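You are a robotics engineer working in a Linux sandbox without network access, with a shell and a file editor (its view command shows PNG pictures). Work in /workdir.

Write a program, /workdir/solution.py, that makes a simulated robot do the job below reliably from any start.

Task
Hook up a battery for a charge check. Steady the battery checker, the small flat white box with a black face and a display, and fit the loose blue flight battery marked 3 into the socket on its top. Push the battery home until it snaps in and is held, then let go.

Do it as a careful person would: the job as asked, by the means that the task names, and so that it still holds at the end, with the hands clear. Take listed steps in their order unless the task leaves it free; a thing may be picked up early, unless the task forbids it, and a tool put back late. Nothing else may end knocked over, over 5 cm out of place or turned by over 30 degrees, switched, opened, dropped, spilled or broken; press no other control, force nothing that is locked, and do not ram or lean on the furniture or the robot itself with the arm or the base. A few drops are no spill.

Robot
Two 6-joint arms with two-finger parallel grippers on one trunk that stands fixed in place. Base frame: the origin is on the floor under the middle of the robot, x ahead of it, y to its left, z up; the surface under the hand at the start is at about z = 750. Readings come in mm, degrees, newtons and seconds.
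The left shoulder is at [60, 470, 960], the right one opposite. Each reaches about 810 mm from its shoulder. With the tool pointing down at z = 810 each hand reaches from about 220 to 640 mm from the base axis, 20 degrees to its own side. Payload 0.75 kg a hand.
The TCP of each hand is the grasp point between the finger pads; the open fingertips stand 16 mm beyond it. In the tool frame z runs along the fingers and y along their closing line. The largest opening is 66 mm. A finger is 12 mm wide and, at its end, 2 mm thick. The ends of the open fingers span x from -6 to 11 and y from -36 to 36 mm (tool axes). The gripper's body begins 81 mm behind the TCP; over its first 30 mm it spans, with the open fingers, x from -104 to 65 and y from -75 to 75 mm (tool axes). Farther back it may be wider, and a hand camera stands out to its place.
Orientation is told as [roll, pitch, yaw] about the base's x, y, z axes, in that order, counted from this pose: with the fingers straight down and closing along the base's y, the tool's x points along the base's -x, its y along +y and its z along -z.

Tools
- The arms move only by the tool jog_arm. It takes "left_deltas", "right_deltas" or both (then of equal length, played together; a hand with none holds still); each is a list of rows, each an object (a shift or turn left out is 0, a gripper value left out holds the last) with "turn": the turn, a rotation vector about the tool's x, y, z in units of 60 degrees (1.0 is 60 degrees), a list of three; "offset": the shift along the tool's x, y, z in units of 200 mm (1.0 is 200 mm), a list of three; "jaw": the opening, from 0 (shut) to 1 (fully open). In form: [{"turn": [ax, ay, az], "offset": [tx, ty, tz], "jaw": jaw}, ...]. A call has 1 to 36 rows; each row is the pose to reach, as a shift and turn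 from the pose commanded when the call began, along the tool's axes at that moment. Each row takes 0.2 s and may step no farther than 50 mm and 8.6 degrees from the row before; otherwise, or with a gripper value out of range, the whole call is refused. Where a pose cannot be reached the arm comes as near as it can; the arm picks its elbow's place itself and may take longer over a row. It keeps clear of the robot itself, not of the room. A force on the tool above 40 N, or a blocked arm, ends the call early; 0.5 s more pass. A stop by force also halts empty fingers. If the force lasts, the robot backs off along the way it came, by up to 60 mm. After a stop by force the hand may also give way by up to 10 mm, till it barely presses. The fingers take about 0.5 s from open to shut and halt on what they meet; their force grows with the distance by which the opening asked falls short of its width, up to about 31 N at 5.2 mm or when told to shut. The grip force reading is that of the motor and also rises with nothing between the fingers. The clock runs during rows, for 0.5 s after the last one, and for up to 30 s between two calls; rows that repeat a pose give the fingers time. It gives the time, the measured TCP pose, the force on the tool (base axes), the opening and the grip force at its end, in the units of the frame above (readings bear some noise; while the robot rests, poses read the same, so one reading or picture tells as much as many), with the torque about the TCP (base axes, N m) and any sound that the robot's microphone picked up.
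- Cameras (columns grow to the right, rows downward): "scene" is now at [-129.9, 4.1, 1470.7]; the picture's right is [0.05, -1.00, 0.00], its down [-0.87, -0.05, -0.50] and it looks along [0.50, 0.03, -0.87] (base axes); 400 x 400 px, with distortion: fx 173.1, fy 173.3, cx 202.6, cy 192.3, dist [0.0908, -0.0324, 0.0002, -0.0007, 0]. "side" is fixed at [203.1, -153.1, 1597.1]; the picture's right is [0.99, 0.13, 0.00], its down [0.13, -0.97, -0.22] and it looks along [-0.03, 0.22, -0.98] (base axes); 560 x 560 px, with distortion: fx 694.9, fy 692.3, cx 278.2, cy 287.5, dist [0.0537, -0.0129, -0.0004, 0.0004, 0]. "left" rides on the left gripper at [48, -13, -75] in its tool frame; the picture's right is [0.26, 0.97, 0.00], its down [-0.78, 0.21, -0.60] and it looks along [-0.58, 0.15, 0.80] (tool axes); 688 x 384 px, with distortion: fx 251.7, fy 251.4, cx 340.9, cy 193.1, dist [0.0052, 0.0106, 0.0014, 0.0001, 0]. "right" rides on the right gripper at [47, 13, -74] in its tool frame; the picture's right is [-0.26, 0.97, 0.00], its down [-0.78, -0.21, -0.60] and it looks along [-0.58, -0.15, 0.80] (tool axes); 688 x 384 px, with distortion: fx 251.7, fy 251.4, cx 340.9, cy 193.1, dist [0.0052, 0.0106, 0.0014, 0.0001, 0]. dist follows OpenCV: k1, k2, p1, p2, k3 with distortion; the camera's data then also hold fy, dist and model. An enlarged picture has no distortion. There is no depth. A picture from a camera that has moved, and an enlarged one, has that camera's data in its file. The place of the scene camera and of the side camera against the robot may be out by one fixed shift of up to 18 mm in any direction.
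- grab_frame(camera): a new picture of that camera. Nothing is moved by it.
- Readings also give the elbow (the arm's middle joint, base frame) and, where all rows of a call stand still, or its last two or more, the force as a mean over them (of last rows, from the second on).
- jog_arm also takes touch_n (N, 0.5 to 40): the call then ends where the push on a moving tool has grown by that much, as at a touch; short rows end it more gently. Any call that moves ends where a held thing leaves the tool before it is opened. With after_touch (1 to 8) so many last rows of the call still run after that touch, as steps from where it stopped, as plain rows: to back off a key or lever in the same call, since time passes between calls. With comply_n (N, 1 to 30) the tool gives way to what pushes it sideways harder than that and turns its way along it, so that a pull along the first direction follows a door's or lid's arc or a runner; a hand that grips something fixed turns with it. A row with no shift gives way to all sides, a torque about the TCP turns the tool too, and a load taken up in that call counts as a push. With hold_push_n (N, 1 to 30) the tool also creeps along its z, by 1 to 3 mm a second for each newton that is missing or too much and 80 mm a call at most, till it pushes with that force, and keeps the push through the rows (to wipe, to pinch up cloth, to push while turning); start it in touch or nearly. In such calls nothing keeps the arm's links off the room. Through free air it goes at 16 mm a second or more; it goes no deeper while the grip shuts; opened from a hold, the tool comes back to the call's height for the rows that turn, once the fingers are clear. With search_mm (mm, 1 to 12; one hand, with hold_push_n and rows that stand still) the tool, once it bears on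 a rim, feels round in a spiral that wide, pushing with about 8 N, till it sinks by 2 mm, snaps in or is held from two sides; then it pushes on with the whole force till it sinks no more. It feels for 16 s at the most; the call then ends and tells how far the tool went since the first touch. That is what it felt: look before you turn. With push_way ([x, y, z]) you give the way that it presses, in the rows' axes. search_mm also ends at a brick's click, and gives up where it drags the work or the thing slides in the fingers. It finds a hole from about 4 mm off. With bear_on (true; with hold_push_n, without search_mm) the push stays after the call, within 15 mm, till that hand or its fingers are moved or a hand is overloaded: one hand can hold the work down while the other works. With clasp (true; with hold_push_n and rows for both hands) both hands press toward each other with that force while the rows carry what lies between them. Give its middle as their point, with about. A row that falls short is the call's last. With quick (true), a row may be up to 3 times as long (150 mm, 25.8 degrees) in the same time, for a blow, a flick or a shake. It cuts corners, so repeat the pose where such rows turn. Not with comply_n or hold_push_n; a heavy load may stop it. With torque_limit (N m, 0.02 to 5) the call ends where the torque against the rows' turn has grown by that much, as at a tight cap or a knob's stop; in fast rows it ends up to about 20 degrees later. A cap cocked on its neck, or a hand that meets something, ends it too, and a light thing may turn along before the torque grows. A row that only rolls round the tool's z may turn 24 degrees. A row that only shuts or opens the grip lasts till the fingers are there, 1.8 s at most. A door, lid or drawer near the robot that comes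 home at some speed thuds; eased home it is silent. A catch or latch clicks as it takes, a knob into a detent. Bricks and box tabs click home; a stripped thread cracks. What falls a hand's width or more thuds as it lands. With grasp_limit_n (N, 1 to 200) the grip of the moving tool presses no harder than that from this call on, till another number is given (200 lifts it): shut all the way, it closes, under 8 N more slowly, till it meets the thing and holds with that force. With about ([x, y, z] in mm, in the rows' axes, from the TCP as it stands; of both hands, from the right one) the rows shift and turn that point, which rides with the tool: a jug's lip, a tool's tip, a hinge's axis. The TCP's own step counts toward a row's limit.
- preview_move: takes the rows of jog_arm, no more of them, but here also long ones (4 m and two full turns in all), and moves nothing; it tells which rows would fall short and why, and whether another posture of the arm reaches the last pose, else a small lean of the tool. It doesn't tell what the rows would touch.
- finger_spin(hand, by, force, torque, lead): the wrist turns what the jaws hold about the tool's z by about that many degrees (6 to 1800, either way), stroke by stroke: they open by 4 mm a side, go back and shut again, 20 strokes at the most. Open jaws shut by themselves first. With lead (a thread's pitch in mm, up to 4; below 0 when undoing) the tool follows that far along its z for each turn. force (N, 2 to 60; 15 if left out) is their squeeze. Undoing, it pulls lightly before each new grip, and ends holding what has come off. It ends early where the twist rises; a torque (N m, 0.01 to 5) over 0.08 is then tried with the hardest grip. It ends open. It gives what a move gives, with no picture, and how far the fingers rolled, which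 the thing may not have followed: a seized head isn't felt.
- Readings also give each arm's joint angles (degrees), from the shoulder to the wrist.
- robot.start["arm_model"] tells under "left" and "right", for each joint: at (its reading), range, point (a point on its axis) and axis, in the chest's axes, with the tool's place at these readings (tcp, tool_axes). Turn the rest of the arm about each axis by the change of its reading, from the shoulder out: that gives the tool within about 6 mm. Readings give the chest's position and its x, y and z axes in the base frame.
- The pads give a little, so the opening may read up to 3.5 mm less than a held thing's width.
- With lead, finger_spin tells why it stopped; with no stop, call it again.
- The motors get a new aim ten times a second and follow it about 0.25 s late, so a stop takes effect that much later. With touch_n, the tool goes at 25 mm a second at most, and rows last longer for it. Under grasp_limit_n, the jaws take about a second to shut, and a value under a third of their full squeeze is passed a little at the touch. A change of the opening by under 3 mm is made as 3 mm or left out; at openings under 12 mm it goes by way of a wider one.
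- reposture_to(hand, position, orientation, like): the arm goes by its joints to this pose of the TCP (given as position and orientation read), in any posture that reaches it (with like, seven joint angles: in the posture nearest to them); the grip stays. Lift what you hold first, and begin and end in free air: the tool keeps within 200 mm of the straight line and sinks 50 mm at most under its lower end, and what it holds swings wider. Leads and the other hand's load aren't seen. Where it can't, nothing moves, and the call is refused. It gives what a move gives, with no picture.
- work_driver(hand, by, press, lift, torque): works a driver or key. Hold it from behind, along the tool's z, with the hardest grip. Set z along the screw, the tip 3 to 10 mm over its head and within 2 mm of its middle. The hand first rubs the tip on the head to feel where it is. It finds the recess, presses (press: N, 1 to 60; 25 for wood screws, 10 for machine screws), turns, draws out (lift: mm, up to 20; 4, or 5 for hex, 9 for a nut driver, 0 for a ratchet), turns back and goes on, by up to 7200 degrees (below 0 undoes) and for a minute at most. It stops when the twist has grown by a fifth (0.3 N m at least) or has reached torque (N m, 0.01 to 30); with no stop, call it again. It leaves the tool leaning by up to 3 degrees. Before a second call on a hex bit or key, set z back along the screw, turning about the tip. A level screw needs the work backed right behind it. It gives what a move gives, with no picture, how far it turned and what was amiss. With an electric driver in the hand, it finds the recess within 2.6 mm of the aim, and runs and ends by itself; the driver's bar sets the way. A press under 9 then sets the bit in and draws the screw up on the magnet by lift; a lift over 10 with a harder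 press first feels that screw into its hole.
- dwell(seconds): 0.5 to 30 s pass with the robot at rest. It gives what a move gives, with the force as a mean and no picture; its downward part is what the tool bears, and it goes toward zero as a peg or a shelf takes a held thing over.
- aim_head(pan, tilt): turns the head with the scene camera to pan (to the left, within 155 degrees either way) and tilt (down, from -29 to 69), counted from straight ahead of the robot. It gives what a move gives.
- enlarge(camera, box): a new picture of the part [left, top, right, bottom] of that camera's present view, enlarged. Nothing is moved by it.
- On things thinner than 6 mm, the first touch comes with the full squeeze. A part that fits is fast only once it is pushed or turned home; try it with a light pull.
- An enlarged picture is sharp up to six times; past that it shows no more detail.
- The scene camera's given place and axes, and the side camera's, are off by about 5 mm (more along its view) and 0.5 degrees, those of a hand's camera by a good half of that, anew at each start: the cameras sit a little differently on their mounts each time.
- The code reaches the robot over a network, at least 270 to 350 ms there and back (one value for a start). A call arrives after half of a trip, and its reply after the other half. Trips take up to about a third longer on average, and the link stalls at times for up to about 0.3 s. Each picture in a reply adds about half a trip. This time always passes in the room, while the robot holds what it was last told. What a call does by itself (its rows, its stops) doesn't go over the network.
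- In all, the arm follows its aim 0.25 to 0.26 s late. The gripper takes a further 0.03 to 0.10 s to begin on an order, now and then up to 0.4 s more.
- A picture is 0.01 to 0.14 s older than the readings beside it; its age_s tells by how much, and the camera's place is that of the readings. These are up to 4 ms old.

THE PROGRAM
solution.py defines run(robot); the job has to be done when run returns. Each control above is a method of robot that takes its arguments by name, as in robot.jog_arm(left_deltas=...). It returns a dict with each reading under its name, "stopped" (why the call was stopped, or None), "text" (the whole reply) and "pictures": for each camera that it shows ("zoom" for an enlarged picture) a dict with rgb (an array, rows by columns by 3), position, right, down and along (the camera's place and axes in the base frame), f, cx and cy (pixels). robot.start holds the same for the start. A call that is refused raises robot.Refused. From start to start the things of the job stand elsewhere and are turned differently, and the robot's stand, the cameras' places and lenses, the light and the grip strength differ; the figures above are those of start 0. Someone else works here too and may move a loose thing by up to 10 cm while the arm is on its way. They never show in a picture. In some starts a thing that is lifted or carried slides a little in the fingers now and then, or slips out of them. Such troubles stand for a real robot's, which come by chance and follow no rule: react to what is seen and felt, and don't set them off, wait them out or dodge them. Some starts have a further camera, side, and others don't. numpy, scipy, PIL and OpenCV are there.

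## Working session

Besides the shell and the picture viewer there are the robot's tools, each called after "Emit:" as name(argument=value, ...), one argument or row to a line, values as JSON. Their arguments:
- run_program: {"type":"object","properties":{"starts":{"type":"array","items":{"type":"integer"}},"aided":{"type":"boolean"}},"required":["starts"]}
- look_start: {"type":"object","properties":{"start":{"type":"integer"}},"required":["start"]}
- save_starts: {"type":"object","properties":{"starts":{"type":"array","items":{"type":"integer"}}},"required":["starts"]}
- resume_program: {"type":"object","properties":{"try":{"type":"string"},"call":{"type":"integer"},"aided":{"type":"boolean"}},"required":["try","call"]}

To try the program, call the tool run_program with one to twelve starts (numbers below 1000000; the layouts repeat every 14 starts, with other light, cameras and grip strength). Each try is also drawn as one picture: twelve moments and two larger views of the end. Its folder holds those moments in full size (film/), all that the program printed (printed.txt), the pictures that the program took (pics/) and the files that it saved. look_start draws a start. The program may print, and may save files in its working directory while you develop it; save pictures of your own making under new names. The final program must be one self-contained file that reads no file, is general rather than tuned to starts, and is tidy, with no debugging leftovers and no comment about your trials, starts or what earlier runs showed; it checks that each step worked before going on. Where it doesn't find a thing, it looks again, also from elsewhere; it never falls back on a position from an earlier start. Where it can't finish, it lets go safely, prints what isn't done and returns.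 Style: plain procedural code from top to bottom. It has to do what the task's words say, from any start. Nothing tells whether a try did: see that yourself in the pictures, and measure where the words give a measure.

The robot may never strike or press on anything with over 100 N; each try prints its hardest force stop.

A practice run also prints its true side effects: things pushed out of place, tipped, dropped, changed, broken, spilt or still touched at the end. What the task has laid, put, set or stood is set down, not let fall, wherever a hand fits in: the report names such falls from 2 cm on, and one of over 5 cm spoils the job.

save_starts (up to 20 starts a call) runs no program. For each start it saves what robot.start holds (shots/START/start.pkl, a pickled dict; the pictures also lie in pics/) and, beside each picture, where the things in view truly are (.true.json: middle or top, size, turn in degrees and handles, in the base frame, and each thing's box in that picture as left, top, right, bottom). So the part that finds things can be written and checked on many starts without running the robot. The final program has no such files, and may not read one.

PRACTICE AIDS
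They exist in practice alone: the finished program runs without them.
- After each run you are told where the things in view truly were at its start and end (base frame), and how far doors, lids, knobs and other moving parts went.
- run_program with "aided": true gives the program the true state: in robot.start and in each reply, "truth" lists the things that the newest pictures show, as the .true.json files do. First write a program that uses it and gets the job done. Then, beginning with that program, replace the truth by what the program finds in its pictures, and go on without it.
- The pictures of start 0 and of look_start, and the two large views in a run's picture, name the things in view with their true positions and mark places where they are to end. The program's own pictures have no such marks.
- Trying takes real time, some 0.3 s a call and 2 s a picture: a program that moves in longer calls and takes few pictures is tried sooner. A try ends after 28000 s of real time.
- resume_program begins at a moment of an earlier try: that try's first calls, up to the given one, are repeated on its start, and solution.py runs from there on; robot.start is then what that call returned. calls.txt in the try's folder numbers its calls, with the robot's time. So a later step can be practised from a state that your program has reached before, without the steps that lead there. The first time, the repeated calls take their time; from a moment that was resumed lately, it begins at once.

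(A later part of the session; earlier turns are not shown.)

```bash
cd /workdir; cat dev/n/2_arm.py dev/n/3_move.py
```

```text
# The arms' shape and reach

JOINT_LOW = np.array([-150.0, 9.0, 16.0, -175.0, 10.0, -175.0])
JOINT_HIGH = np.array([150.0, 150.0, 160.0, 175.0, 126.0, 175.0])
JOINT_SPARE = np.array([5.0, 2.5, 13.0, 9.0, 9.0, 9.0])


def arm_from(start, hand):
    model = start["arm_model"][hand]
    chest = frame(np.array(start["chest axes"]).T, start["chest position"])
    chain = carried(chest, [model["point"][1], model["point"][3], model["point"][5], model["tcp"]])
    return {"shoulder": chain[0], "links": np.linalg.norm(np.diff(chain, axis=0), axis=1)}


def joints_for(arm, poses):
    """Waist, shoulder, elbow, forearm roll, wrist bend and tool roll for each of these tool poses."""
    poses = np.reshape(poses, (-1, 4, 4))
    upper, fore, hand = arm["links"]
    x, y, z = (poses[:, :3, 3] - hand * poses[:, :3, 2] - arm["shoulder"]).T
    span = np.clip(np.sqrt(x * x + y * y + z * z), 50, upper + fore - 0.01)
    waist = np.arctan2(y, x)
    rise = np.arctan2(z, np.hypot(x, y)) + np.arccos((span ** 2 + upper ** 2 - fore ** 2) / (2 * span * upper))
    elbow = np.arccos((span ** 2 - upper ** 2 - fore ** 2) / (2 * upper * fore))
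    forearm = Rotation.from_euler("ZY", np.c_[waist, elbow - rise])
    wrist = (forearm.inv() * Rotation.from_matrix(poses[:, :3, :3] @ turned(y=-90))).as_euler("XYX")
    return np.degrees(np.c_[waist, rise, elbow, wrist])


def poses_for(arm, joints):
    """The tool poses, and the forearm's directions, at these joint angles."""
    joints = np.reshape(joints, (-1, 6))
    waist, rise, elbow = joints[:, :3].T
    upper = Rotation.from_euler("ZY", np.c_[waist, -rise], degrees=True)
    forearm = Rotation.from_euler("ZY", np.c_[waist, elbow - rise], degrees=True)
    hand = forearm * Rotation.from_euler("XYX", joints[:, 3:], degrees=True)
    poses = np.tile(np.eye(4), (len(joints), 1, 1))
    poses[:, :3, :3] = hand.as_matrix() @ turned(y=90)
    poses[:, :3, 3] = arm["shoulder"] + sum(link.apply([length, 0, 0])
                                            for link, length in zip((upper, forearm, hand), arm["links"]))
    return poses, forearm.apply([1, 0, 0])


def in_reach(arm, poses, spare=1.0):
    joints = joints_for(arm, poses)
    return ((joints > JOINT_LOW + spare * JOINT_SPARE) & (joints < JOINT_HIGH - spare * JOINT_SPARE)).all(1)


def balls_of(arm, poses, opening):
    """Centres and radii of balls that cover hand and forearm at each pose; the first 16 are the fingers."""
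    balls = [(x, side * (opening / 2 + y), z, radius) for side in (-1, 1) for x, y, z, radius in
             ((5, 1, 12, 6), (3, 3, 0, 9), (-5, 7, -16, 11), (7, 7, -16, 11),
              (-11, 12, -36, 15), (11, 12, -36, 15), (-7, 11, -62, 16), (7, 11, -62, 16))]
    balls += [(x, y, -95, 20) for x in (-11, 11) for y in (-60, -36, -12, 12, 36, 60)]
    balls += [(54, -12, -82, 15), (54, 12, -82, 15), (-45, 0, -120, 16), (-84, 0, -122, 31),
              (0, 0, -130, 30), (0, 0, -165, 32)]
    balls, poses = np.array(balls, float), np.reshape(poses, (-1, 4, 4))
    centres = balls[:, :3] @ poses[:, :3, :3].transpose(0, 2, 1) + poses[:, None, :3, 3]
    wrist = poses[:, :3, 3] - arm["links"][2] * poses[:, :3, 2]
    forearm = poses_for(arm, joints_for(arm, poses))[1]
    centres = np.concatenate([centres] + [(wrist - back * forearm)[:, None] for back in range(0, 201, 50)], 1)
    return centres, np.r_[balls[:, 3], 38, 42, 44, 44, 44]


def room_around(balls):
    """Clearance of each posture from the robot's deck and, but for the fingers, from the bench and its clutter."""
    centres, radii = balls
    x, y, z = np.moveaxis(centres, -1, 0)
    deck = np.hypot(np.maximum(x - DECK_EDGE, 0), np.maximum(z - DECK_TOP, 0)) - radii
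    clutter = np.interp(x + radii, (380, 450), (0, 1)) * np.interp(y + radii, (110, 170), (22, 65))
    bench = z - radii - TABLE_Z - clutter
    return np.minimum(deck.min(1), bench[:, 16:].min(1))


def room_beside(checker, balls):
    """Clearance of each posture from the checker."""
    (centres, radii), (low, high) = balls, CHECKER["box"]
    local = carried(inverse(checker), centres)
    return (np.linalg.norm(local - local.clip(low, high), axis=2) - radii).min(1)


def room_between(these, those):
    """Clearance of each of these postures from all of those."""
    centres, radii = those[0].reshape(-1, 3), np.tile(those[1], len(those[0]))
    return np.min([(cdist(these[0][:, k], centres) - radii).min(1) - radius for k, radius in enumerate(these[1])], 0)


# Planning

# A grip is the hand's turn about the upright and its lean away from its camera's side.
SIDE_GRIPS = [(turn, lean) for lean in (0, -12, 12, -24, 24, -34, 34) for turn in (-90, 90)]
END_GRIPS = [(turn, lean) for lean in (0, -18, 18, 38, -38) for turn in (0, 180)]


def fingertips_at(axes, spot):
    """The tool pose with these axes that has the fingertips over a spot and their lowest corner at its height."""
    return frame(axes, spot + UP * TIP_HALF_WIDTH * abs(axes[2, 0]) - axes @ TIP)


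def grip_pose(grip):
    """The tool on the battery, with the fingertips just above its underside."""
    turn, lean = grip
    return fingertips_at(turned(y=lean, z=turn) @ DOWN, (0, -3.0 if turn % 180 else 0, TIP_CLEARANCE))


def gape(grip):
    return GAPE if grip[0] % 180 else WIDEST


def steady_poses():
    """Ways to press the shut fingertips on the checker's face, with space to skid and the camera well above it."""
    way, lean, roll = np.mgrid[0:360:15, 22:55:8, 0:360:20].reshape(3, -1)
    poses = []
    for axes in Rotation.from_euler("ZYZ", np.c_[way, lean, roll], degrees=True).as_matrix() @ DOWN:
        for spot in ((-34, -21), (-34, 22), (-14, -21), (-14, 22), (1, -23), (0, 23)):
            x, y = spot + 14 * axes[:2, 2]
            if (axes @ (48, 0, -91))[2] > 52 and -39 < x < 7 and abs(y) < 27:
                poses.append(fingertips_at(axes, (*spot, FACE_Z)))
    return np.array(poses)


def room_at(rig, hand, grip, batteries, height, checker=None):
    """Clearance of a hand on its way down to a grip on each of these batteries; below zero where it cannot get there."""
    room = np.inf
    for rise in (-PRESS_DEPTH, height):
        poses = np.reshape(raised(batteries, rise) @ grip_pose(grip), (-1, 4, 4))
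        joints, balls = joints_for(rig[hand], poses), balls_of(rig[hand], poses, gape(grip))
        spare = (np.minimum(joints - JOINT_LOW, JOINT_HIGH - joints) / JOINT_SPARE).min(1)
        room = np.minimum(room, np.minimum(room_around(balls), 100 * (spare - 1)))
        if checker is not None:
            room = np.minimum(room, room_beside(checker, balls) + 2)
    return room


def grasps_at(rig, battery, grips, checker):
    """The ways (hand, grip) in which the battery can be taken where it lies, the most upright first."""
    beside = checker if battery[2, 3] < checker[2, 3] + FACE_Z / 2 else None
    return [(hand, grip) for grip in grips for hand in HANDS if room_at(rig, hand, grip, battery, 60, beside)[0] > 0]


def fitting_plans(rig, checker):
    """For each hand and grip on the battery, the other hand's steadying pose that leaves most room."""
    plans, display, poses = [], carried(checker, (-12, 9, FACE_Z)), steady_poses()
    for fit, hold in (HANDS, HANDS[::-1]):
        steady = poses[in_reach(rig[hold], checker @ poses) & in_reach(rig[hold], raised(checker, 60) @ poses, 0.3)]
        if not len(steady):
            continue
        holding = balls_of(rig[hold], checker @ steady, 0)
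        own_room = room_around(holding)
        for grip in SIDE_GRIPS:
            tool = checker @ in_socket(SEAT_Y) @ grip_pose(grip)
            fit_room = room_at(rig, fit, grip, checker @ in_socket(SEAT_Y), 30)[0]
            if fit_room < 0:
                continue
            fitting = balls_of(rig[fit], [tool, raised(tool, 35)], GAPE)
            room = np.minimum(room_between(holding, fitting), np.minimum(own_room, fit_room) + 10)
            sight = np.linspace(display, (tool @ rig[fit]["mount"])[:3, 3], 12)
            view = room_between(holding, (sight[None], np.zeros(len(sight))))
            merit = (np.interp(room, (-50, 22, 40), (-50, 22, 27)) + np.minimum(own_room, 35) / 5 + np.minimum(view, 15) / 2
                     + 3 * steady[:, 2, 0] - abs(grip[1]) / 3)
            for hand, pose in rig["tried"]:
                merit -= 6 * (hand == hold) * (np.einsum("nij,ij->n", steady[:, :3, :3], pose[:3, :3]) > 2.8)
            best = merit.argmax()
            if room[best] > 0:
                plans.append({"fit": fit, "grip": grip, "steady": steady[best], "merit": merit[best], "room": room[best], "view": view[best]})
    return plans


def resting_place(rig, checker, grasps):
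    """A free place on the bench at which the battery can be held in each of these ways, given as (hand, grip)."""
    places = np.array([frame(turned(z=yaw), (x, y, TABLE_Z)) for x in range(250, 391, 20)
                       for y in range(-200, 141, 20) for yaw in range(0, 360, 15)])
    outside = np.abs((places[:, :3, 3] - checker[:3, 3]) @ checker[:3, :2]) - CHECKER["box"][1][:2]
    merit = np.minimum(np.linalg.norm(np.maximum(outside, 0), axis=1) - 55, 25)
    for hand, grip in grasps:
        merit = np.minimum(merit, room_at(rig, hand, grip, places, 60, checker))
    best = (merit - np.abs(places[:, 1, 3]) / 100).argmax()
    if merit[best] < 0:
        raise Setback("there is no place on the bench at which to pass the battery on")
    return places[best]


# Moving the arms

def tool_pose(reply, hand):
    return frame(turned(*reply[hand + "_orientation"]) @ DOWN, reply[hand + "_position"])


def set_up(robot):
    """For each arm: its shape, its commanded pose, how far each joint's command leads it when moving down
    and up, its camera with the error in that camera's depth, and the offset between the places that it reads
    and those that the head sees."""
    rig = {"robot": robot, "reply": robot.start, "scene": {"lens": robot.start["pictures"]["scene"], "offset": np.zeros(3), "rise": 0.0},
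           "grasp": None, "fit": "left", "laid": False, "tried": [], "missed": []}
    for hand in HANDS:
        tool, lens = tool_pose(robot.start, hand), robot.start["pictures"][hand]
        rig[hand] = dict(arm_from(robot.start, hand), aim=tool, lens=lens, mount=inverse(tool) @ camera_pose(lens),
                         lead=np.array([[-0.2, -0.6, -0.3, -0.15, -0.25, -0.25], [0.2, 1.2, 0.3, 0.15, 0.25, 0.25]]),
                         offset=np.zeros(3), depth=0.0, astray=False)
    return rig


def where(rig, hand):
    return tool_pose(rig["reply"], hand)


def opening(rig, hand):
    return rig["reply"][hand + "_width"]


def push(rig, hand):
    return rig["reply"][hand + "_force"][2]


def other(hand):
    return HANDS[1 - HANDS.index(hand)]


def move(rig, hand, goals, jaw=None, pace=25.0, rest=1, **options):
    """Commands a hand through the goals in straight lines, pace mm a row; jaw is the opening in mm."""
    arm, path = rig[hand], []
    for a, b in zip([arm["aim"]] + goals, goals):
        shift, turn = gap(a, b)
        count = int(max(shift / pace, turn / 7.0)) + 1
        path += [between(a, b, (k + 1) / count) for k in range(count)]
    path += [path[-1]] * rest
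    for first in range(0, len(path), 24):
        steps = [inverse(arm["aim"]) @ pose for pose in path[first:first + 24]]
        rows = [{"offset": (step[:3, 3] / 200).tolist(), "turn": (rotvec(step[:3, :3]) / 60).tolist()} for step in steps]
        if jaw is not None:
            rows = [dict(row, jaw=jaw / WIDEST) for row in rows]
        reply = rig["reply"] = rig["robot"].jog_arm(**{hand + "_deltas": rows}, **options)
        arm["aim"] = arm["aim"] @ steps[-1]
        if reply["stopped"] or "out of reach" in reply["text"]:
            for name in HANDS if reply["stopped"] else [hand]:
                rig[name]["aim"], rig[name]["astray"] = where(rig, name), True
            raise Setback(f"the {hand} arm was held up ({reply['stopped'] or 'out of reach'})")
    return reply


def set_jaw(rig, hand, jaw, **options):
    return move(rig, hand, [rig[hand]["aim"]], jaw, rest=3, **options)


def rests(rig, hand):
    """Whether the hand stands so far above its command that something must bear it."""
    return where(rig, hand)[2, 3] - rig[hand]["aim"][2, 3] > 12


def settle(rig, hand, goal, within=1.0, tries=3):
    """Brings the measured pose onto the goal in a straight line, taking up each joint's friction first."""
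    arm = rig[hand]
    if not in_reach(arm, goal, 0.0)[0]:
        raise Setback(f"the {hand} arm cannot reach its place")
    for _ in range(tries):
        shift, turn = gap(where(rig, hand), goal)
        blocked = rests(rig, hand) and where(rig, hand)[2, 3] > goal[2, 3]
        if blocked or (shift < within and turn < 1.5 * within):
            break
        now, aimed, wanted = joints_for(arm, [where(rig, hand), arm["aim"], goal])
        way = np.sign(wanted - now) * (np.abs(wanted - now) > 0.04)
        side = ((way > 0).astype(int), np.arange(6))
        taut = aimed + 0.8 * way * np.maximum(way * (arm["lead"][side] - (aimed - now)), 0)
        aimed = taut + np.abs(way) * (wanted - now)
        move(rig, hand, list(poses_for(arm, [taut, aimed])[0]), pace=10.0, rest=4)
        reached = joints_for(arm, where(rig, hand))[0]
        slid = way * (reached - now) > 0.1
        arm["lead"][side] += 0.6 * slid * np.clip(aimed - reached - arm["lead"][side], -1, 1)


def swing(arm, start, goal):
    """Poses from start to goal along an even turn of the joints, with the height changing evenly too."""
    first, last = joints_for(arm, [start, goal])
    parts = np.linspace(0, 1, int(np.abs(last - first).max() / 12) + 4)[1:]
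    poses = poses_for(arm, first + np.outer(parts, last - first))[0]
    poses[:, 2, 3] = start[2, 3] + parts * (goal[2, 3] - start[2, 3])
    return list(poses)


def room_along(rig, hand, poses):
    """Clearance of a hand at these poses from the other arm, the deck and the bench."""
    moving, still = (balls_of(rig[name], frame(None, -rig[name]["offset"]) @ np.array(places), opening(rig, name))
                     for name, places in ((hand, poses), (other(hand), where(rig, other(hand)))))
    return np.where(in_reach(rig[hand], poses, 0.1), np.minimum(room_between(moving, still), room_around(moving) + 10), -99)


def travel(rig, hand, goal, jaw=None):
    """Takes a hand to the goal through free air, by a detour where the direct way lacks room."""
    arm, start = rig[hand], rig[hand]["aim"]
    wanted = min(30, room_along(rig, hand, [start, goal]).min() - 3)
    routes = [[goal]]
    top = max(start[2, 3], goal[2, 3])
    climbs = (0,) if holds(rig, hand) else (0, 70)
    stops = [(x, y, top + climb) for climb in climbs for x in (280, 325, 370) for y in range(-300, 301, 50)]
    for stop in sorted(stops, key=lambda at: np.linalg.norm(at - start[:3, 3]) + np.linalg.norm(at - goal[:3, 3])):
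        routes.append([frame(start[:3, :3], stop), frame(goal[:3, :3], stop), goal])
    best_room, best_path = -np.inf, None
    for route in routes:
        path = [pose for a, b in zip([start] + route, route) for pose in swing(arm, a, b)]
        room = room_along(rig, hand, path).min()
        if room > best_room:
            best_room, best_path = room, path
        if room >= wanted:
            break
    if best_room < min(wanted, 0):
        raise Setback(f"the {hand} arm has no free way")
    move(rig, hand, best_path, jaw)


def touch_down(rig, hand, contact, steps):
    """Comes down on the pose at which a touch is expected, until the hand has not followed so many small steps."""
    settle(rig, hand, raised(contact, 8), 0.0, 1)
    if gap(where(rig, hand), raised(contact, 8))[0] > 20:
        rig[hand]["astray"] = True
        raise Setback(f"the {hand} hand does not get down to its place")
    heights = [where(rig, hand)[2, 3]]
    while len(heights) <= steps or heights[-1 - steps] - heights[-1] > 0.8 * steps or push(rig, hand) < 7:
        if heights[-1] < contact[2, 3] - 30 or len(heights) > 35:
            raise Setback(f"the {hand} hand finds nothing under it")
        move(rig, hand, [raised(rig[hand]["aim"], -2.5)])
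        heights.append(where(rig, hand)[2, 3])


def relax(rig, hand, left=0.0):
    """Takes away the push that the hand's command makes, all but the left-over millimetres of it."""
    move(rig, hand, [raised(where(rig, hand), 2 - left)], pace=6.0)


def bear_down(rig, hand, start):
    """Presses a little harder, and steers back against any sideways drift from the start pose."""
    now = where(rig, hand)
    back = raised(start, now[2, 3] - start[2, 3]) @ inverse(now)
    return move(rig, hand, [raised(back @ rig[hand]["aim"], -4)], pace=2.0)


def lift(rig, hand, height):
    """Draws a hand up as straight as its joints allow, with most care over the first stretch."""
    start, spare = where(rig, hand), 0.1 * JOINT_SPARE
    for part in sorted({min(height, 12), height}):
        joints = joints_for(rig[hand], raised(start, part)).clip(JOINT_LOW + spare, JOINT_HIGH - spare)
        settle(rig, hand, poses_for(rig[hand], joints)[0][0], 3.0, 2)


def holds(rig, hand):
    return rig["grasp"] is not None and rig["grasp"][0] == hand


def park(rig, hand):
    """Takes a hand out to its own side; one that holds the battery stays low and keeps its wrist as it is."""
    arm, y = rig[hand], 280 if hand == "left" else -280
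    goal = frame(DOWN, (330, y, 930))
    if holds(rig, hand):
        goals = []
        for x in (315, 335, 355):
            (x0, y0), (x1, y1) = np.array([arm["aim"][:2, 3], (x, y)]) - arm["shoulder"][:2]
            turn = turned(z=np.degrees(np.arctan2(y1, x1) - np.arctan2(y0, x0)))
            goals.append(frame(turn @ arm["aim"][:3, :3], (x, y, arm["aim"][2, 3])))
        goal = goals[np.minimum(room_along(rig, hand, goals), 35).argmax()]
    if gap(where(rig, hand), goal)[0] > 30:
        travel(rig, hand, goal)
    if arm["astray"]:
        here = {name: rig["reply"][f"{hand}_{name}"] for name in ("position", "orientation")}
        with suppress(rig["robot"].Refused):
            reply = rig["robot"].reposture_to(hand=hand, like=rig["reply"][hand + "_joint angles"], **here)
            arm["aim"], arm["astray"], rig["reply"] = where(rig, hand), False, reply


# Looking

def lens_of(rig, camera):
    """A camera's data at its present place."""
    if camera not in HANDS:
        return rig[camera]["lens"]
    pose = where(rig, camera) @ rig[camera]["mount"]
    return dict(rig[camera]["lens"], position=pose[:3, 3], right=pose[:3, 0], down=pose[:3, 1], along=pose[:3, 2])


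def close_up(rig, camera, points, margin):
    """An enlarged picture that frames these points, with the known error taken out of the camera's place."""
    lens = lens_of(rig, camera)
    size = np.array(lens["rgb"].shape[1::-1])
    uv = project(lens, points).clip(0, size)
    low, high = uv.min(0) - margin, uv.max(0) + margin
    extent = size * np.clip(((high - low) / size).max(), 1 / 6, 1)
    corner = ((low + high - extent) / 2).clip(0, size - extent)
    box = np.round(np.r_[corner, corner + extent]).astype(int).tolist()
    pic = rig["robot"].enlarge(camera=camera, box=box)["pictures"]["zoom"]
    shift = rig[camera]["depth"] * np.array(pic["along"]) if camera in HANDS else rig[camera]["rise"] * UP
    return dict(pic, position=pic["position"] + shift)


def around(model, pose, span):
    return corners(pose, *(np.array(model["box"]) + np.outer([-1, 1], [span, span, 0])))


def fingers(tool, width):
    """Boxes that stand for the fingers where they hide things from a camera."""
    pieces = ((10, 5, 8, 17), (11, 9, -4, 8), (12, 14, -16, -4), (15, 19, -28, -16), (18, 25, -40, -28), (25, 30, -62, -40))
    return [(tool, (-wide, y, near), (wide, y + thick, far))
            for wide, thick, near, far in pieces for y in (width / 2, -width / 2 - thick)]


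def hand_look(rig, hand, model, expect, span):
    """Where a hand's camera sees the thing, in that hand's own reckoning."""
    cover = fingers(where(rig, hand), opening(rig, hand))
    for reach in (span, span + 15):
        pic = close_up(rig, hand, around(model, expect, reach), 12)
        pose, score = locate(pic, model, expect, reach + 5, cover)
        if score > 0.55 and gap(pose, expect)[0] < span + 18:
            return pose
    raise Setback(f"the {hand} camera does not find the {model['name']} where it was")


def look_at_touch(rig, hand, model, expect, contact, propped=False):
    """Looks at a thing while the fingertips rest at a known height on it, which shows the error in the camera's
    depth. Beside a thing that may be propped up, they can truly be lower than that."""
    seen, along = hand_look(rig, hand, model, expect, 5), lens_of(rig, hand)["along"]
    error = (carried(inverse(seen) @ where(rig, hand), TIP)[2] - carried(contact, TIP)[2]) / along[2]
    error = min(error, 0.0) if propped else error
    if abs(rig[hand]["depth"] + error) > 16:
        raise Setback(f"the {hand} hand has come to rest on something else")
    rig[hand]["depth"] += error
    return frame(None, along * error) @ seen


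def socket_look(rig, hand, checker, battery, steadying, span=3, tilt=0.1):
    """The checker and the battery as the fitting hand sees them, and whether the display is lit."""
    cover = fingers(where(rig, hand), opening(rig, hand))
    for reach in (span, span + 25):
        pic = close_up(rig, hand, np.r_[around(CHECKER, checker, reach), around(BATTERY, battery, 3)], 12)
        seen, checker_score = locate(pic, CHECKER, checker, reach + 10,
                                     cover + fingers(checker @ steadying, 0) + [(battery, *BATTERY["box"])], tilt)
        expect = battery if holds(rig, hand) else seen @ inverse(checker) @ battery
        socket = [(seen, np.subtract(low, 0.5), np.add(high, 0.5)) for low, high, _, _ in CHECKER["blocks"][1:]]
        pose, battery_score = locate(pic, BATTERY, expect, 10, cover + socket, min(3 * tilt, 3))
        if min(checker_score, battery_score) > 0.5:
            return seen, pose, display_lit(pic, seen)
    raise Setback(f"the {hand} camera has lost sight of the socket or the battery")


def far_look(rig, camera, model, centre, span):
    """The best fit of a model that lies flat within span of centre, turned any way."""
    reach = span + model["radius"]
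    area = corners(frame(None, centre), (-reach, -reach, 0), (reach, reach, 0))
    area[:, 0] = area[:, 0].clip(DECK_EDGE, None)
    pic = close_up(rig, camera, area, 3)
    cover = [(np.eye(4), (-400, -700, 0), (DECK_EDGE, 700, DECK_TOP))]
    heights, play = (0,), model["play"]
    if camera in HANDS:
        cover += fingers(where(rig, camera), opening(rig, camera))
        heights, play = (0, -15, 15), (8, 8, 8, 3, 3, 8)
    fits = [refine(pic, model, guess, play, cover, (5, 3, 2, 1.5, 1.5), 0.75) for height in heights
            for guess in guesses(pic, model, centre + height * UP, span, range(0, 360, 6), 8)]
    if model is not CHECKER:
        fits = [(pose, score * colours_fit(pic, model, pose)) for pose, score in fits]
    return max(fits, key=lambda fit: fit[1])


def misses(rig, model, pose):
    """How often a hand has gone there and not found the thing lying like that."""
    return sum(model is kind and np.hypot(*(pose - place)[:2, 3]) < 25 for kind, place in rig["missed"])


def along_sight(eye, pose, height):
    """The flat pose at this height that the eye sees in the same direction."""
    sight = eye - pose[:3, 3]
    return frame(None, sight * (height - pose[2, 3]) / sight[2]) @ levelled(pose)


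def survey(rig, camera, models, patches):
    """Searches these patches of the bench and checks each find in a closer picture; gives its pose and model,
    and the place from which it was seen."""
    offset, eye = rig[camera]["offset"], np.array(lens_of(rig, camera)["position"])
    for y in patches:
        found, best = None, 0.57 if camera in HANDS else models[0]["least"]
        for model in models:
            pose, score = far_look(rig, camera, model, (335, y, TABLE_Z), 140)
            if score > 0.25:
                pose, score = far_look(rig, camera, model, (*pose[:2, 3], TABLE_Z), 25)
            if score > best and model is CHECKER and camera not in HANDS:
                rig[camera]["rise"] += TABLE_Z - pose[2, 3]
                pose[2, 3] = TABLE_Z
            pose = along_sight(eye - offset, frame(None, -offset) @ pose, TABLE_Z)
            if score > best and (camera in HANDS or misses(rig, model, pose) < 2):
                found, best = (pose, model, eye - offset), score
                if model["prints"]:
                    break
        if found:
            return found
    return None


def find(rig, *models):
    """Where and how a thing lies: seen from the head, else with the arms out of the way, else from a free hand."""
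    found = survey(rig, "scene", models[:1], (0, 250, -250))
    if found is None:
        for hand in HANDS:
            park(rig, hand)
        found = survey(rig, "scene", models, (0, 125, -125, 250, -250))
    for hand, side in zip(HANDS, (1, -1)):
        if found is None and not holds(rig, hand):
            for turn, y in ((140, 80), (0, 40), (90, 220)):
                travel(rig, hand, frame(turned(z=side * turn) @ DOWN, (330, side * y, 920)), jaw=WIDEST)
                found = survey(rig, hand, models, (side * y,))
                if found:
                    break
            park(rig, hand)
    if found is None:
        rig["missed"].clear()
        raise Setback(f"the {models[0]['name']} is not to be seen")
    return found
```

```bash
cd /workdir; cat dev/n/4_steps.py; cat dev/n/hooks.py; cat dev/ed.py; cat dev/r.sh; cat dev/n/drop.py
```

```text
# The steps of the job

def shifted(rig, hand, pose):
    """A pose that the head has seen, in a hand's own reckoning."""
    return frame(None, rig[hand]["offset"]) @ pose


def off_seat(checker, battery):
    return gap(checker @ in_socket(SEAT_Y), battery)


def find_battery(rig, checker):
    """Where the battery lies, on the bench or on the checker's face, and the model for the side that is up."""
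    if rig["laid"]:
        rig["laid"] = False
        return checker @ in_socket(SEAT_Y), BATTERY
    battery, model, eye = find(rig, BATTERY, OVERTURNED, ON_EDGE)
    on_face = along_sight(eye, battery, TABLE_Z + FACE_Z)
    return on_face if np.all(np.abs((inverse(checker) @ on_face)[:2, 3]) < CHECKER["box"][1][:2]) else battery, model


def approach(rig, hand, model, place, pose, jaw):
    """Goes to 60 mm over a pose on a thing, and sees that the thing is still at its place."""
    expect, span = shifted(rig, hand, place), 45 if misses(rig, model, place) else 25
    travel(rig, hand, raised(expect @ pose, 60), jaw)
    rig["missed"].append((model, place))
    seen = hand_look(rig, hand, model, expect, span)
    rig["missed"].pop()
    return seen


def straddle(rig, hand, grip, model, battery, height):
    """Steers the open fingers to this height above their place on either side of the battery."""
    for attempt in range(4):
        settle(rig, hand, raised(levelled(battery, 10) @ grip_pose(grip), height), 1 + height / 12, 2)
        battery = levelled(hand_look(rig, hand, model, battery, 5), 10)
        miss = (inverse(battery) @ where(rig, hand) - grip_pose(grip))[:3, 3] - height * UP
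        if np.all(np.abs(miss) < np.array([3.0, 4.0, 0.9 + 0.3 * attempt]) + height / 8):
            return battery
    raise Setback("the fingers do not get to their place beside the battery")


def grasp(rig, hand, grip, model, battery):
    """Feels for the surface on either side of the battery and shuts the fingers on it just above that."""
    seen = approach(rig, hand, model, battery, grip_pose(grip), gape(grip))
    for height in (30, 16):
        seen = straddle(rig, hand, grip, model, seen, height)
    contact = raised(grip_pose(grip), -TIP_CLEARANCE)
    touch_down(rig, hand, seen @ contact, 3)
    seen = look_at_touch(rig, hand, model, seen, contact, battery[2, 3] > TABLE_Z + FACE_Z / 2)
    relax(rig, hand)
    seen = straddle(rig, hand, grip, model, seen, 0)
    relax(rig, hand)
    rig[hand]["offset"] = seen[:3, 3] - battery[:3, 3]
    rig["grasp"], rig["held"], rig["uses"] = (hand, grip), inverse(where(rig, hand)) @ seen, 0
    set_jaw(rig, hand, 0)
    if abs(opening(rig, hand) - (19 if grip in SIDE_GRIPS else 46)) > 4.5:
        rig["missed"].append((model, battery))
        raise Setback("the fingers have not shut on the battery")
    rig["missed"].clear()


def pick_up(rig, hand, grip, model, battery):
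    park(rig, other(hand))
    grasp(rig, hand, grip, model, battery)
    raise_to_carry(rig)


def battery_in_hand(rig):
    hand = rig["grasp"][0]
    return where(rig, hand) @ rig["held"]


def raise_to_carry(rig):
    hand = rig["grasp"][0]
    lift(rig, hand, TABLE_Z + CARRY_HEIGHT + rig[hand]["offset"][2] - battery_in_hand(rig)[2, 3])


def note_grip(rig, battery):
    """Takes note of how the battery sits in the fingers, which must still allow it to be fitted."""
    hand, grip = rig["grasp"]
    rig["held"] = inverse(where(rig, hand)) @ battery
    slide = inverse(grip_pose(grip) @ rig["held"])
    if not -12 < slide[1, 3] < 7 or slide[2, 3] < -4 or gap(slide, np.eye(4))[1] > 12:
        raise Setback("the battery has slid in the fingers")


def sits_well(rig):
    try:
        note_grip(rig, hand_look(rig, rig["grasp"][0], BATTERY, battery_in_hand(rig), 8))
    except Setback:
        return False
    return True


def let_go(rig):
    hand, grip = rig["grasp"]
    relax(rig, hand, 6)
    rig["grasp"] = None
    set_jaw(rig, hand, gape(grip))
    lift(rig, hand, 35)


def set_down(rig, *grasps):
    """Lays the battery on the bench with the first of these grasps, at a place where the others are possible too."""
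    hand, grip = grasps[0]
    goal = shifted(rig, hand, resting_place(rig, rig["checker"], grasps)) @ grip_pose(grip)
    travel(rig, hand, raised(goal, CARRY_HEIGHT))
    settle(rig, hand, raised(goal, 25), 2, 2)
    touch_down(rig, hand, raised(goal, 8), 3)
    let_go(rig)
    park(rig, hand)


def turn_over(rig, checker, model, battery):
    """Takes the battery by its ends and rolls it a quarter turn toward label up, or first moves it to where that can be done."""
    grasps = grasps_at(rig, battery, END_GRIPS, checker)
    if not grasps:
        raise Setback("the battery is out of reach")
    lean = 38 if model is OVERTURNED else 0
    hand, grip = min(grasps, key=lambda way: abs(way[1][1] - lean))
    pick_up(rig, hand, grip, model, battery)
    turn, release = grip[0], grip
    if grip[1] == lean:
        battery, release, lean = battery_in_hand(rig), (turn, -47), 0
        if model is ON_EDGE:
            pic, near_side = close_up(rig, hand, around(model, battery, 5), 12), 4.5 if turn else -4.5
            battery = locate(pic, model, battery, 10, fingers(where(rig, hand), opening(rig, hand)))[0]
            if min(blueness(pic, battery, near_side, z) for z in (6, 13)) < 0.15:
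                release = (turn, 40)
    set_down(rig, (hand, release), (hand, (turn, lean)))


def steady(rig, hand, checker, pose):
    """Presses a hand's shut fingertips on the checker's face and leaves them there; gives their pose on it."""
    rig["tried"].append((hand, pose))
    seen = approach(rig, hand, CHECKER, checker, pose, 0)
    for height in (30, 16):
        settle(rig, hand, raised(seen @ pose, height), 1.5, 2)
        seen = hand_look(rig, hand, CHECKER, seen, 5)
    touch_down(rig, hand, seen @ pose, 4)
    seen = look_at_touch(rig, hand, CHECKER, seen, pose)
    rig[hand]["offset"] = seen[:3, 3] - checker[:3, 3]
    steadying = inverse(seen) @ where(rig, hand)
    x, y, _ = carried(steadying, TIP)
    if not (-46 < x < 12 and abs(y) < 34):
        raise Setback("the fingertips have missed the checker's face")
    return steadying


def bring_over(rig, checker, steadying):
    """Carries the battery to where the socket is in view and the other hand is clear; gives the checker as seen there."""
    hand = rig["grasp"][0]
    rig["uses"] += 1
    seen = shifted(rig, hand, checker)
    over = seen @ in_socket(-10, CARRY_HEIGHT - FACE_Z) @ inverse(rig["held"])
    goals = [over] + [frame(None, turned(z=heading(over) + way) @ (-25, 0, 0)) @ over for way in (0, -45, 45, -90, 90)]
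    travel(rig, hand, goals[np.minimum(room_along(rig, hand, goals), 45).argmax()])
    seen, battery, _ = socket_look(rig, hand, seen, battery_in_hand(rig), steadying, 25, 3.0)
    note_grip(rig, battery)
    rig[hand]["offset"] = seen[:3, 3] - checker[:3, 3]
    return seen


def lay(rig, checker, steadying, stages):
    """Steers the battery through stages (y, z, slack) down between the socket's rails, its connector at the end wall."""
    hand = rig["grasp"][0]
    for y, z, slack in stages:
        for attempt in range(5):
            if attempt and rests(rig, hand):
                relax(rig, hand)
                lift(rig, hand, 6)
            settle(rig, hand, checker @ in_socket(y, z) @ inverse(rig["held"]), slack / 2, 2)
            checker, battery, lit = socket_look(rig, hand, checker, battery_in_hand(rig), steadying)
            if lit:
                return checker
            note_grip(rig, battery)
            miss = inverse(checker @ in_socket(y, z)) @ battery
            straight = abs(heading(miss)) < 3 and gap(miss, np.eye(4))[1] < 5
            if straight and np.hypot(*miss[:2, 3]) < slack + 0.25 * attempt and miss[2, 3] < 4:
                break
        else:
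            raise Setback("the battery does not line up with the socket")
    return checker


def shows_charge(rig, camera, checker):
    return display_lit(close_up(rig, camera, around(CHECKER, checker, 0), 3), checker)


def push_home(rig, checker, steadying):
    """Presses the battery down, harder and harder until it snaps in, and lets go; true where a hand sees it held."""
    hand, hold = rig["grasp"][0], other(rig["grasp"][0])
    checker, battery, lit = socket_look(rig, hand, checker, battery_in_hand(rig), steadying)
    start = where(rig, hand)
    for _ in range(9):
        if lit or off_seat(checker, battery)[0] > 7 or push(rig, hand) > 24:
            break
        reply = bear_down(rig, hand, start)
        checker, battery, lit = socket_look(rig, hand, checker, battery_in_hand(rig), steadying)
        lit = lit or reply.get("heard") == "snap"
    let_go(rig)
    checker, battery, lit = socket_look(rig, hand, checker, battery, steadying, 8, 3.0)
    rig["laid"] = np.all(np.less(off_seat(checker, battery), (6, 15)))
    lit = lit or shows_charge(rig, hold, hand_look(rig, hold, CHECKER, where(rig, hold) @ inverse(steadying), 5))
    return lit and off_seat(checker, battery)[0] < 3.5


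def draw_back(rig):
    """Takes the hands off the work, the fitting hand first, and out to their sides."""
    if rig["grasp"] and opening(rig, rig["grasp"][0]) < 5:
        rig["grasp"] = None
    for hand in (rig["fit"], other(rig["fit"])):
        for _ in range(2):
            try:
                relax(rig, hand)
                if holds(rig, hand):
                    raise_to_carry(rig)
                else:
                    lift(rig, hand, max(TABLE_Z + 75 + rig[hand]["offset"][2] - carried(where(rig, hand), TIP)[2], 0))
                park(rig, hand)
                break
            except (Setback, rig["robot"].Refused) as setback:
                print("While drawing back:", setback)


def carry_on(rig):
    """Takes the job on from its present state; true once the battery is seen to be home."""
    checker = rig["checker"] = find(rig, CHECKER)[0]
    if rig["tried"] and not rig["grasp"] and shows_charge(rig, "scene", checker):
        return True
    plans = fitting_plans(rig, checker)
    if not plans:
        raise Setback("the hands cannot both work at the checker")
    if rig["grasp"] and (rig["uses"] >= 2 or not sits_well(rig)):
        set_down(rig, rig["grasp"])
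    battery, model = (None, BATTERY) if rig["grasp"] else find_battery(rig, checker)
    if model is not BATTERY:
        turn_over(rig, checker, model, battery)
        return False
    grasps = [rig["grasp"]] if rig["grasp"] else grasps_at(rig, battery, SIDE_GRIPS + END_GRIPS, checker)
    if not grasps:
        raise Setback("the battery is out of reach")
    plan = max(plans, key=lambda plan: plan["merit"] + 15 * ((plan["fit"], plan["grip"]) in grasps))
    fit, grip = plan["fit"], plan["grip"]
    print("plan", fit, grip, round(plan["room"]), round(plan["view"]), (fit, grip) in grasps, pp(plan["steady"]))

    if (fit, grip) not in grasps:
        if rig["grasp"]:
            set_down(rig, rig["grasp"], (fit, grip))
        else:
            pick_up(rig, *grasps[0], BATTERY, battery)
        return False

    rig["fit"] = fit
    lies_in_socket = battery is not None and np.all(np.less(off_seat(checker, battery), (5, 15)))
    if battery is not None and not lies_in_socket:
        pick_up(rig, fit, grip, BATTERY, battery)
    park(rig, fit)
    if rig["grasp"] and not sits_well(rig):
        return False
    steadying = steady(rig, other(fit), checker, plan["steady"])
    stages = [(-6, 15, 3.5), (-3.5, 7, 1.8), (SEAT_Y - 0.3, 2, 1.4)]
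    if lies_in_socket:
        grasp(rig, fit, grip, BATTERY, battery)
        seen = socket_look(rig, fit, shifted(rig, fit, checker), battery_in_hand(rig), steadying, 10, 3.0)[0]
        stages = stages[-1:]
    else:
        seen = bring_over(rig, checker, steadying)
    return push_home(rig, lay(rig, seen, steadying, stages), steadying)


def run(robot):
    rig = set_up(robot)
    done, trouble = False, "it does not snap in"
    for _ in range(22):
        try:
            done = carry_on(rig)
        except (Setback, robot.Refused) as setback:
            trouble = str(setback)
            print("Setback:", trouble)
        draw_back(rig)
        if done:
            print("The battery is home and held, and the display shows its charge.")
            return
    with suppress(Setback, robot.Refused):
        if rig["grasp"]:
            set_down(rig, rig["grasp"])
    print(f"Not done: the battery is not fitted ({trouble}).")

# ---- development hooks ----
import pickle, time, os
from PIL import Image
np.set_printoptions(precision=1, suppress=True, linewidth=220)
NOTES = []; LAST = {}
TRACE = open('trace.txt', 'w'); _print = print
def say(*a): _print(*a, file=TRACE, flush=True)
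def print(*a): say(*a); a[0] == 'plan' or _print(*[str(x)[:90] for x in a])
def pp(T): return f"{T[:3,3]} {Rotation.from_matrix(T[:3,:3]).as_euler('xyz',degrees=True)}"
def extra(r):
    return [l for l in r['text'].split('\n') if not any(l.startswith(k) for k in ('time','left_','right_','chest','head')) and 'allow a turn' not in l]
class Log:
    def __init__(s, robot):
        s.r = robot; s.start = robot.start; s.L = [('start', {}, s.strip(robot.start))]; s.Refused = robot.Refused
    def strip(s, r):
        d = {k: v for k, v in r.items() if k != 'pictures'}
        d['pictures'] = {c: {a: b for a, b in p.items() if a != 'rgb'} for c, p in r.get('pictures', {}).items()}
        return d
    def __getattr__(s, n):
        f = getattr(s.r, n)
        def g(**kw):
            r = f(**kw); s.L.append((n, kw, s.strip(r)))
            if n not in ('enlarge', 'grab_frame') and extra(r) != LAST.get('extra', []): LAST['extra'] = extra(r); extra(r) and say('   !', len(s.L)-1, extra(r))
            return r
        return g
def keep(rig, more):
    pickle.dump((len(rig['robot'].L) - 1, {h: {k: v for k, v in rig[h].items() if k != 'lens'} for h in HANDS}, more), open(f"state{len(rig['robot'].L)-1}.pkl", 'wb'))
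def note(rig, text):
    pic, fits = LAST['pic'], LAST['fits']
    im = np.ascontiguousarray(pic['rgb'].copy())
    for kind, (pose, score, *_) in fits.items():
        pts = outline(CHECKER if kind == 'C' else BATTERY, carried(inverse(pose), pic['position']))[0][::2]
        for u, v in project(pic, carried(pose, pts)):
            if abs(u) < 5000 and abs(v) < 5000: cv2.circle(im, (int(u*16), int(v*16)), 16, (255, 0, 0) if kind == 'C' else (0, 255, 0), -1, cv2.LINE_AA, 4)
    text = f"{len(NOTES)} c{len(rig['robot'].L)-1} t{rig['reply']['time']:.0f} {text} " + ' '.join(f'{k}{v[1]:.2f}' for k, v in fits.items())
    cv2.putText(im, text, (4, im.shape[0]-8), 0, .6, (255, 255, 0), 1, cv2.LINE_AA)
    Image.fromarray(im).save(f'note{len(NOTES):03d}.jpg', quality=88)
    NOTES.append((dict(pic, rgb=cv2.imencode('.png', pic['rgb'])[1]), dict(fits), text, {k: v for k, v in rig['reply'].items() if k != 'pictures'}))
    return text
def wrap(name):
    def deco(g):
        f = globals()[name]; globals()[name] = lambda *a, **k: g(f, *a, **k)
    return deco
@wrap('close_up')
def _(f, rig, *a):
    if LAST.get('fits'): report(rig)
    LAST['pic'] = f(rig, *a); LAST['fits'] = {}; LAST['cam'] = a[0]; LAST['rig'] = rig; LAST['tool'] = where(rig, a[0]) if a[0] in HANDS else None; return LAST['pic']
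def report(rig):
    fits, tool = LAST['fits'], LAST['tool']
    if not fits: return
    line = note(rig, LAST['cam'])
    if len(fits) == 2:
        S = inverse(fits['C'][0] @ in_socket())
        line += f" C {fits['C'][0][:3,3]} {heading(fits['C'][0]):.1f} rel {pp(S @ fits['B'][0])} tip {carried(S @ tool, TIP)}"
    else:
        pose = list(fits.values())[0][0]; line += ' ' + pp(pose)
        if tool is not None: line += f" tip {carried(inverse(pose) @ tool, TIP)}"
    if len(fits) == 2: line += f" F {np.array(rig['reply'][LAST['cam'] + '_force']) @ fits['C'][0][:3,:3]}" + ' LIT' * bool(LAST.pop('lit', 0))
    say(line); LAST['fits'] = {}
@wrap('locate')
def _(f, pic, model, expect, span, cover=(), tilt=3.0):
    r = f(pic, model, expect, span, cover, tilt); LAST['fits']['C' if model is CHECKER else 'B'] = (*r, expect, span, cover); return r
@wrap('far_look')
def _(f, rig, camera, model, *a):
    r = f(rig, camera, model, *a); LAST['fits']['C' if model is CHECKER else 'B'] = (*r, *a); report(rig); return r
@wrap('display_lit')
def _(f, pic, checker):
    LAST['lit'] = f(pic, checker); return LAST['lit']
for _n in ('turn_over', 'grasp', 'raise_to_carry', 'set_down', 'steady', 'bring_over', 'lay', 'push_home', 'draw_back', 'carry_on'):
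    def _g(f, rig, *a, _n=_n, **k):
        say(f'-- {_n} c{len(rig["robot"].L)-1}', *[x for x in a if isinstance(x, (str, tuple))])
        keep(rig, dict(args=a, grasp=rig['grasp'], held=rig.get('held'), fit=rig['fit'], tried=list(rig['tried']), missed=[], checker=rig.get('checker')))
        return f(rig, *a, **k)
    wrap(_n)(_g)
@wrap('touch_down')
def _(f, rig, hand, contact, steps):
    n = len(rig['robot'].L)
    try: return f(rig, hand, contact, steps)
    finally: say('touch', hand, np.array([r[hand + '_position'][2] - contact[2, 3] for _, _, r in rig['robot'].L[n:]]), 'Fz', np.array([r[hand + '_force'][2] for _, _, r in rig['robot'].L[n:]]).round().astype(int))
@wrap('look_at_touch')
def _(f, rig, hand, *a):
    r = f(rig, hand, *a); say('depth', hand, round(rig[hand]['depth'], 1)); return r
@wrap('let_go')
def _(f, rig):
    n, hand = len(rig['robot'].L), rig['grasp'][0]; p = where(rig, hand)[:3, 3]
    try: return f(rig)
    finally: say('letgo', *[r[hand + '_position'] - p for _, _, r in rig['robot'].L[n:]])
for _n in ('hand_look', 'socket_look'):
    @wrap(_n)
    def _(f, rig, *a, **k):
        try: return f(rig, *a, **k)
        finally: report(rig)
@wrap('run')
def _(f, robot):
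    robot = Log(robot); t = time.process_time()
    try: f(robot)
    finally:
        pickle.dump(robot.L, open('log.pkl', 'wb')); pickle.dump(NOTES, open('notes.pkl', 'wb')); print('cpu', round(time.process_time() - t))
H,S,A,M,T=[f'/workdir/dev/n/{x}.py' for x in ('0_head','1_see','2_arm','3_move','4_steps')]; K='/workdir/dev/n/hooks.py'
def sub(f, a, b, n=1):
    s=open(f).read(); assert s.count(a)>=1, (f,a)
    if n==1: assert s.count(a)==1,(f,a,s.count(a))
    open(f,'w').write(s.replace(a,b))
def fn(f, name, new):
    import re
    s=open(f).read(); m=re.search(r'^def '+name+r'\(.*?(?=^\S|\Z)', s.replace('\ndef '+name+'(', '\ndef '+name+'(',1), re.S|re.M)
    a=s.index('def '+name+'('); m=re.compile(r'\n\n\n(?=\S)|\n*\Z').search(s,a)
    open(f,'w').write(s[:a]+new.strip('\n')+s[m.start():])
#!/bin/bash
# usage: r.sh run call  -> solution.py that carries on from that saved state
cd /workdir; (cat dev/n/[0-4]*.py dev/n/hooks.py dev/n/resume.py; echo "RUN, CALL = '$1', $2"; cat dev/n/x8.py) > solution.py
DROPS = []
@wrap('lay')
def _(f, rig, checker, steadying, stages):
    if not DROPS:
        DROPS.append(1); hand = rig['grasp'][0]
        rng = np.random.default_rng(int(abs(rig['robot'].start['left_position'][0] * 1000 + rig['robot'].start['right_position'][1] * 37)) + SEED)
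        for _ in range(50):
            dx, dy, yaw = rng.uniform(-10, 12), rng.uniform(-12, 22), rng.uniform(-25, 25)
            goal = checker @ in_socket(dy, CARRY_HEIGHT - FACE_Z) @ frame(turned(z=yaw), (dx, 0, 0)) @ inverse(rig['held'])
            if room_along(rig, hand, [goal]).min() > 8: break
        say('DROP at', round(dx), round(dy), round(yaw))
        settle(rig, hand, goal, 3, 2); set_jaw(rig, hand, 30); rig['grasp'] = None
        raise Setback('dropped for the test')
    return f(rig, checker, steadying, stages)
```

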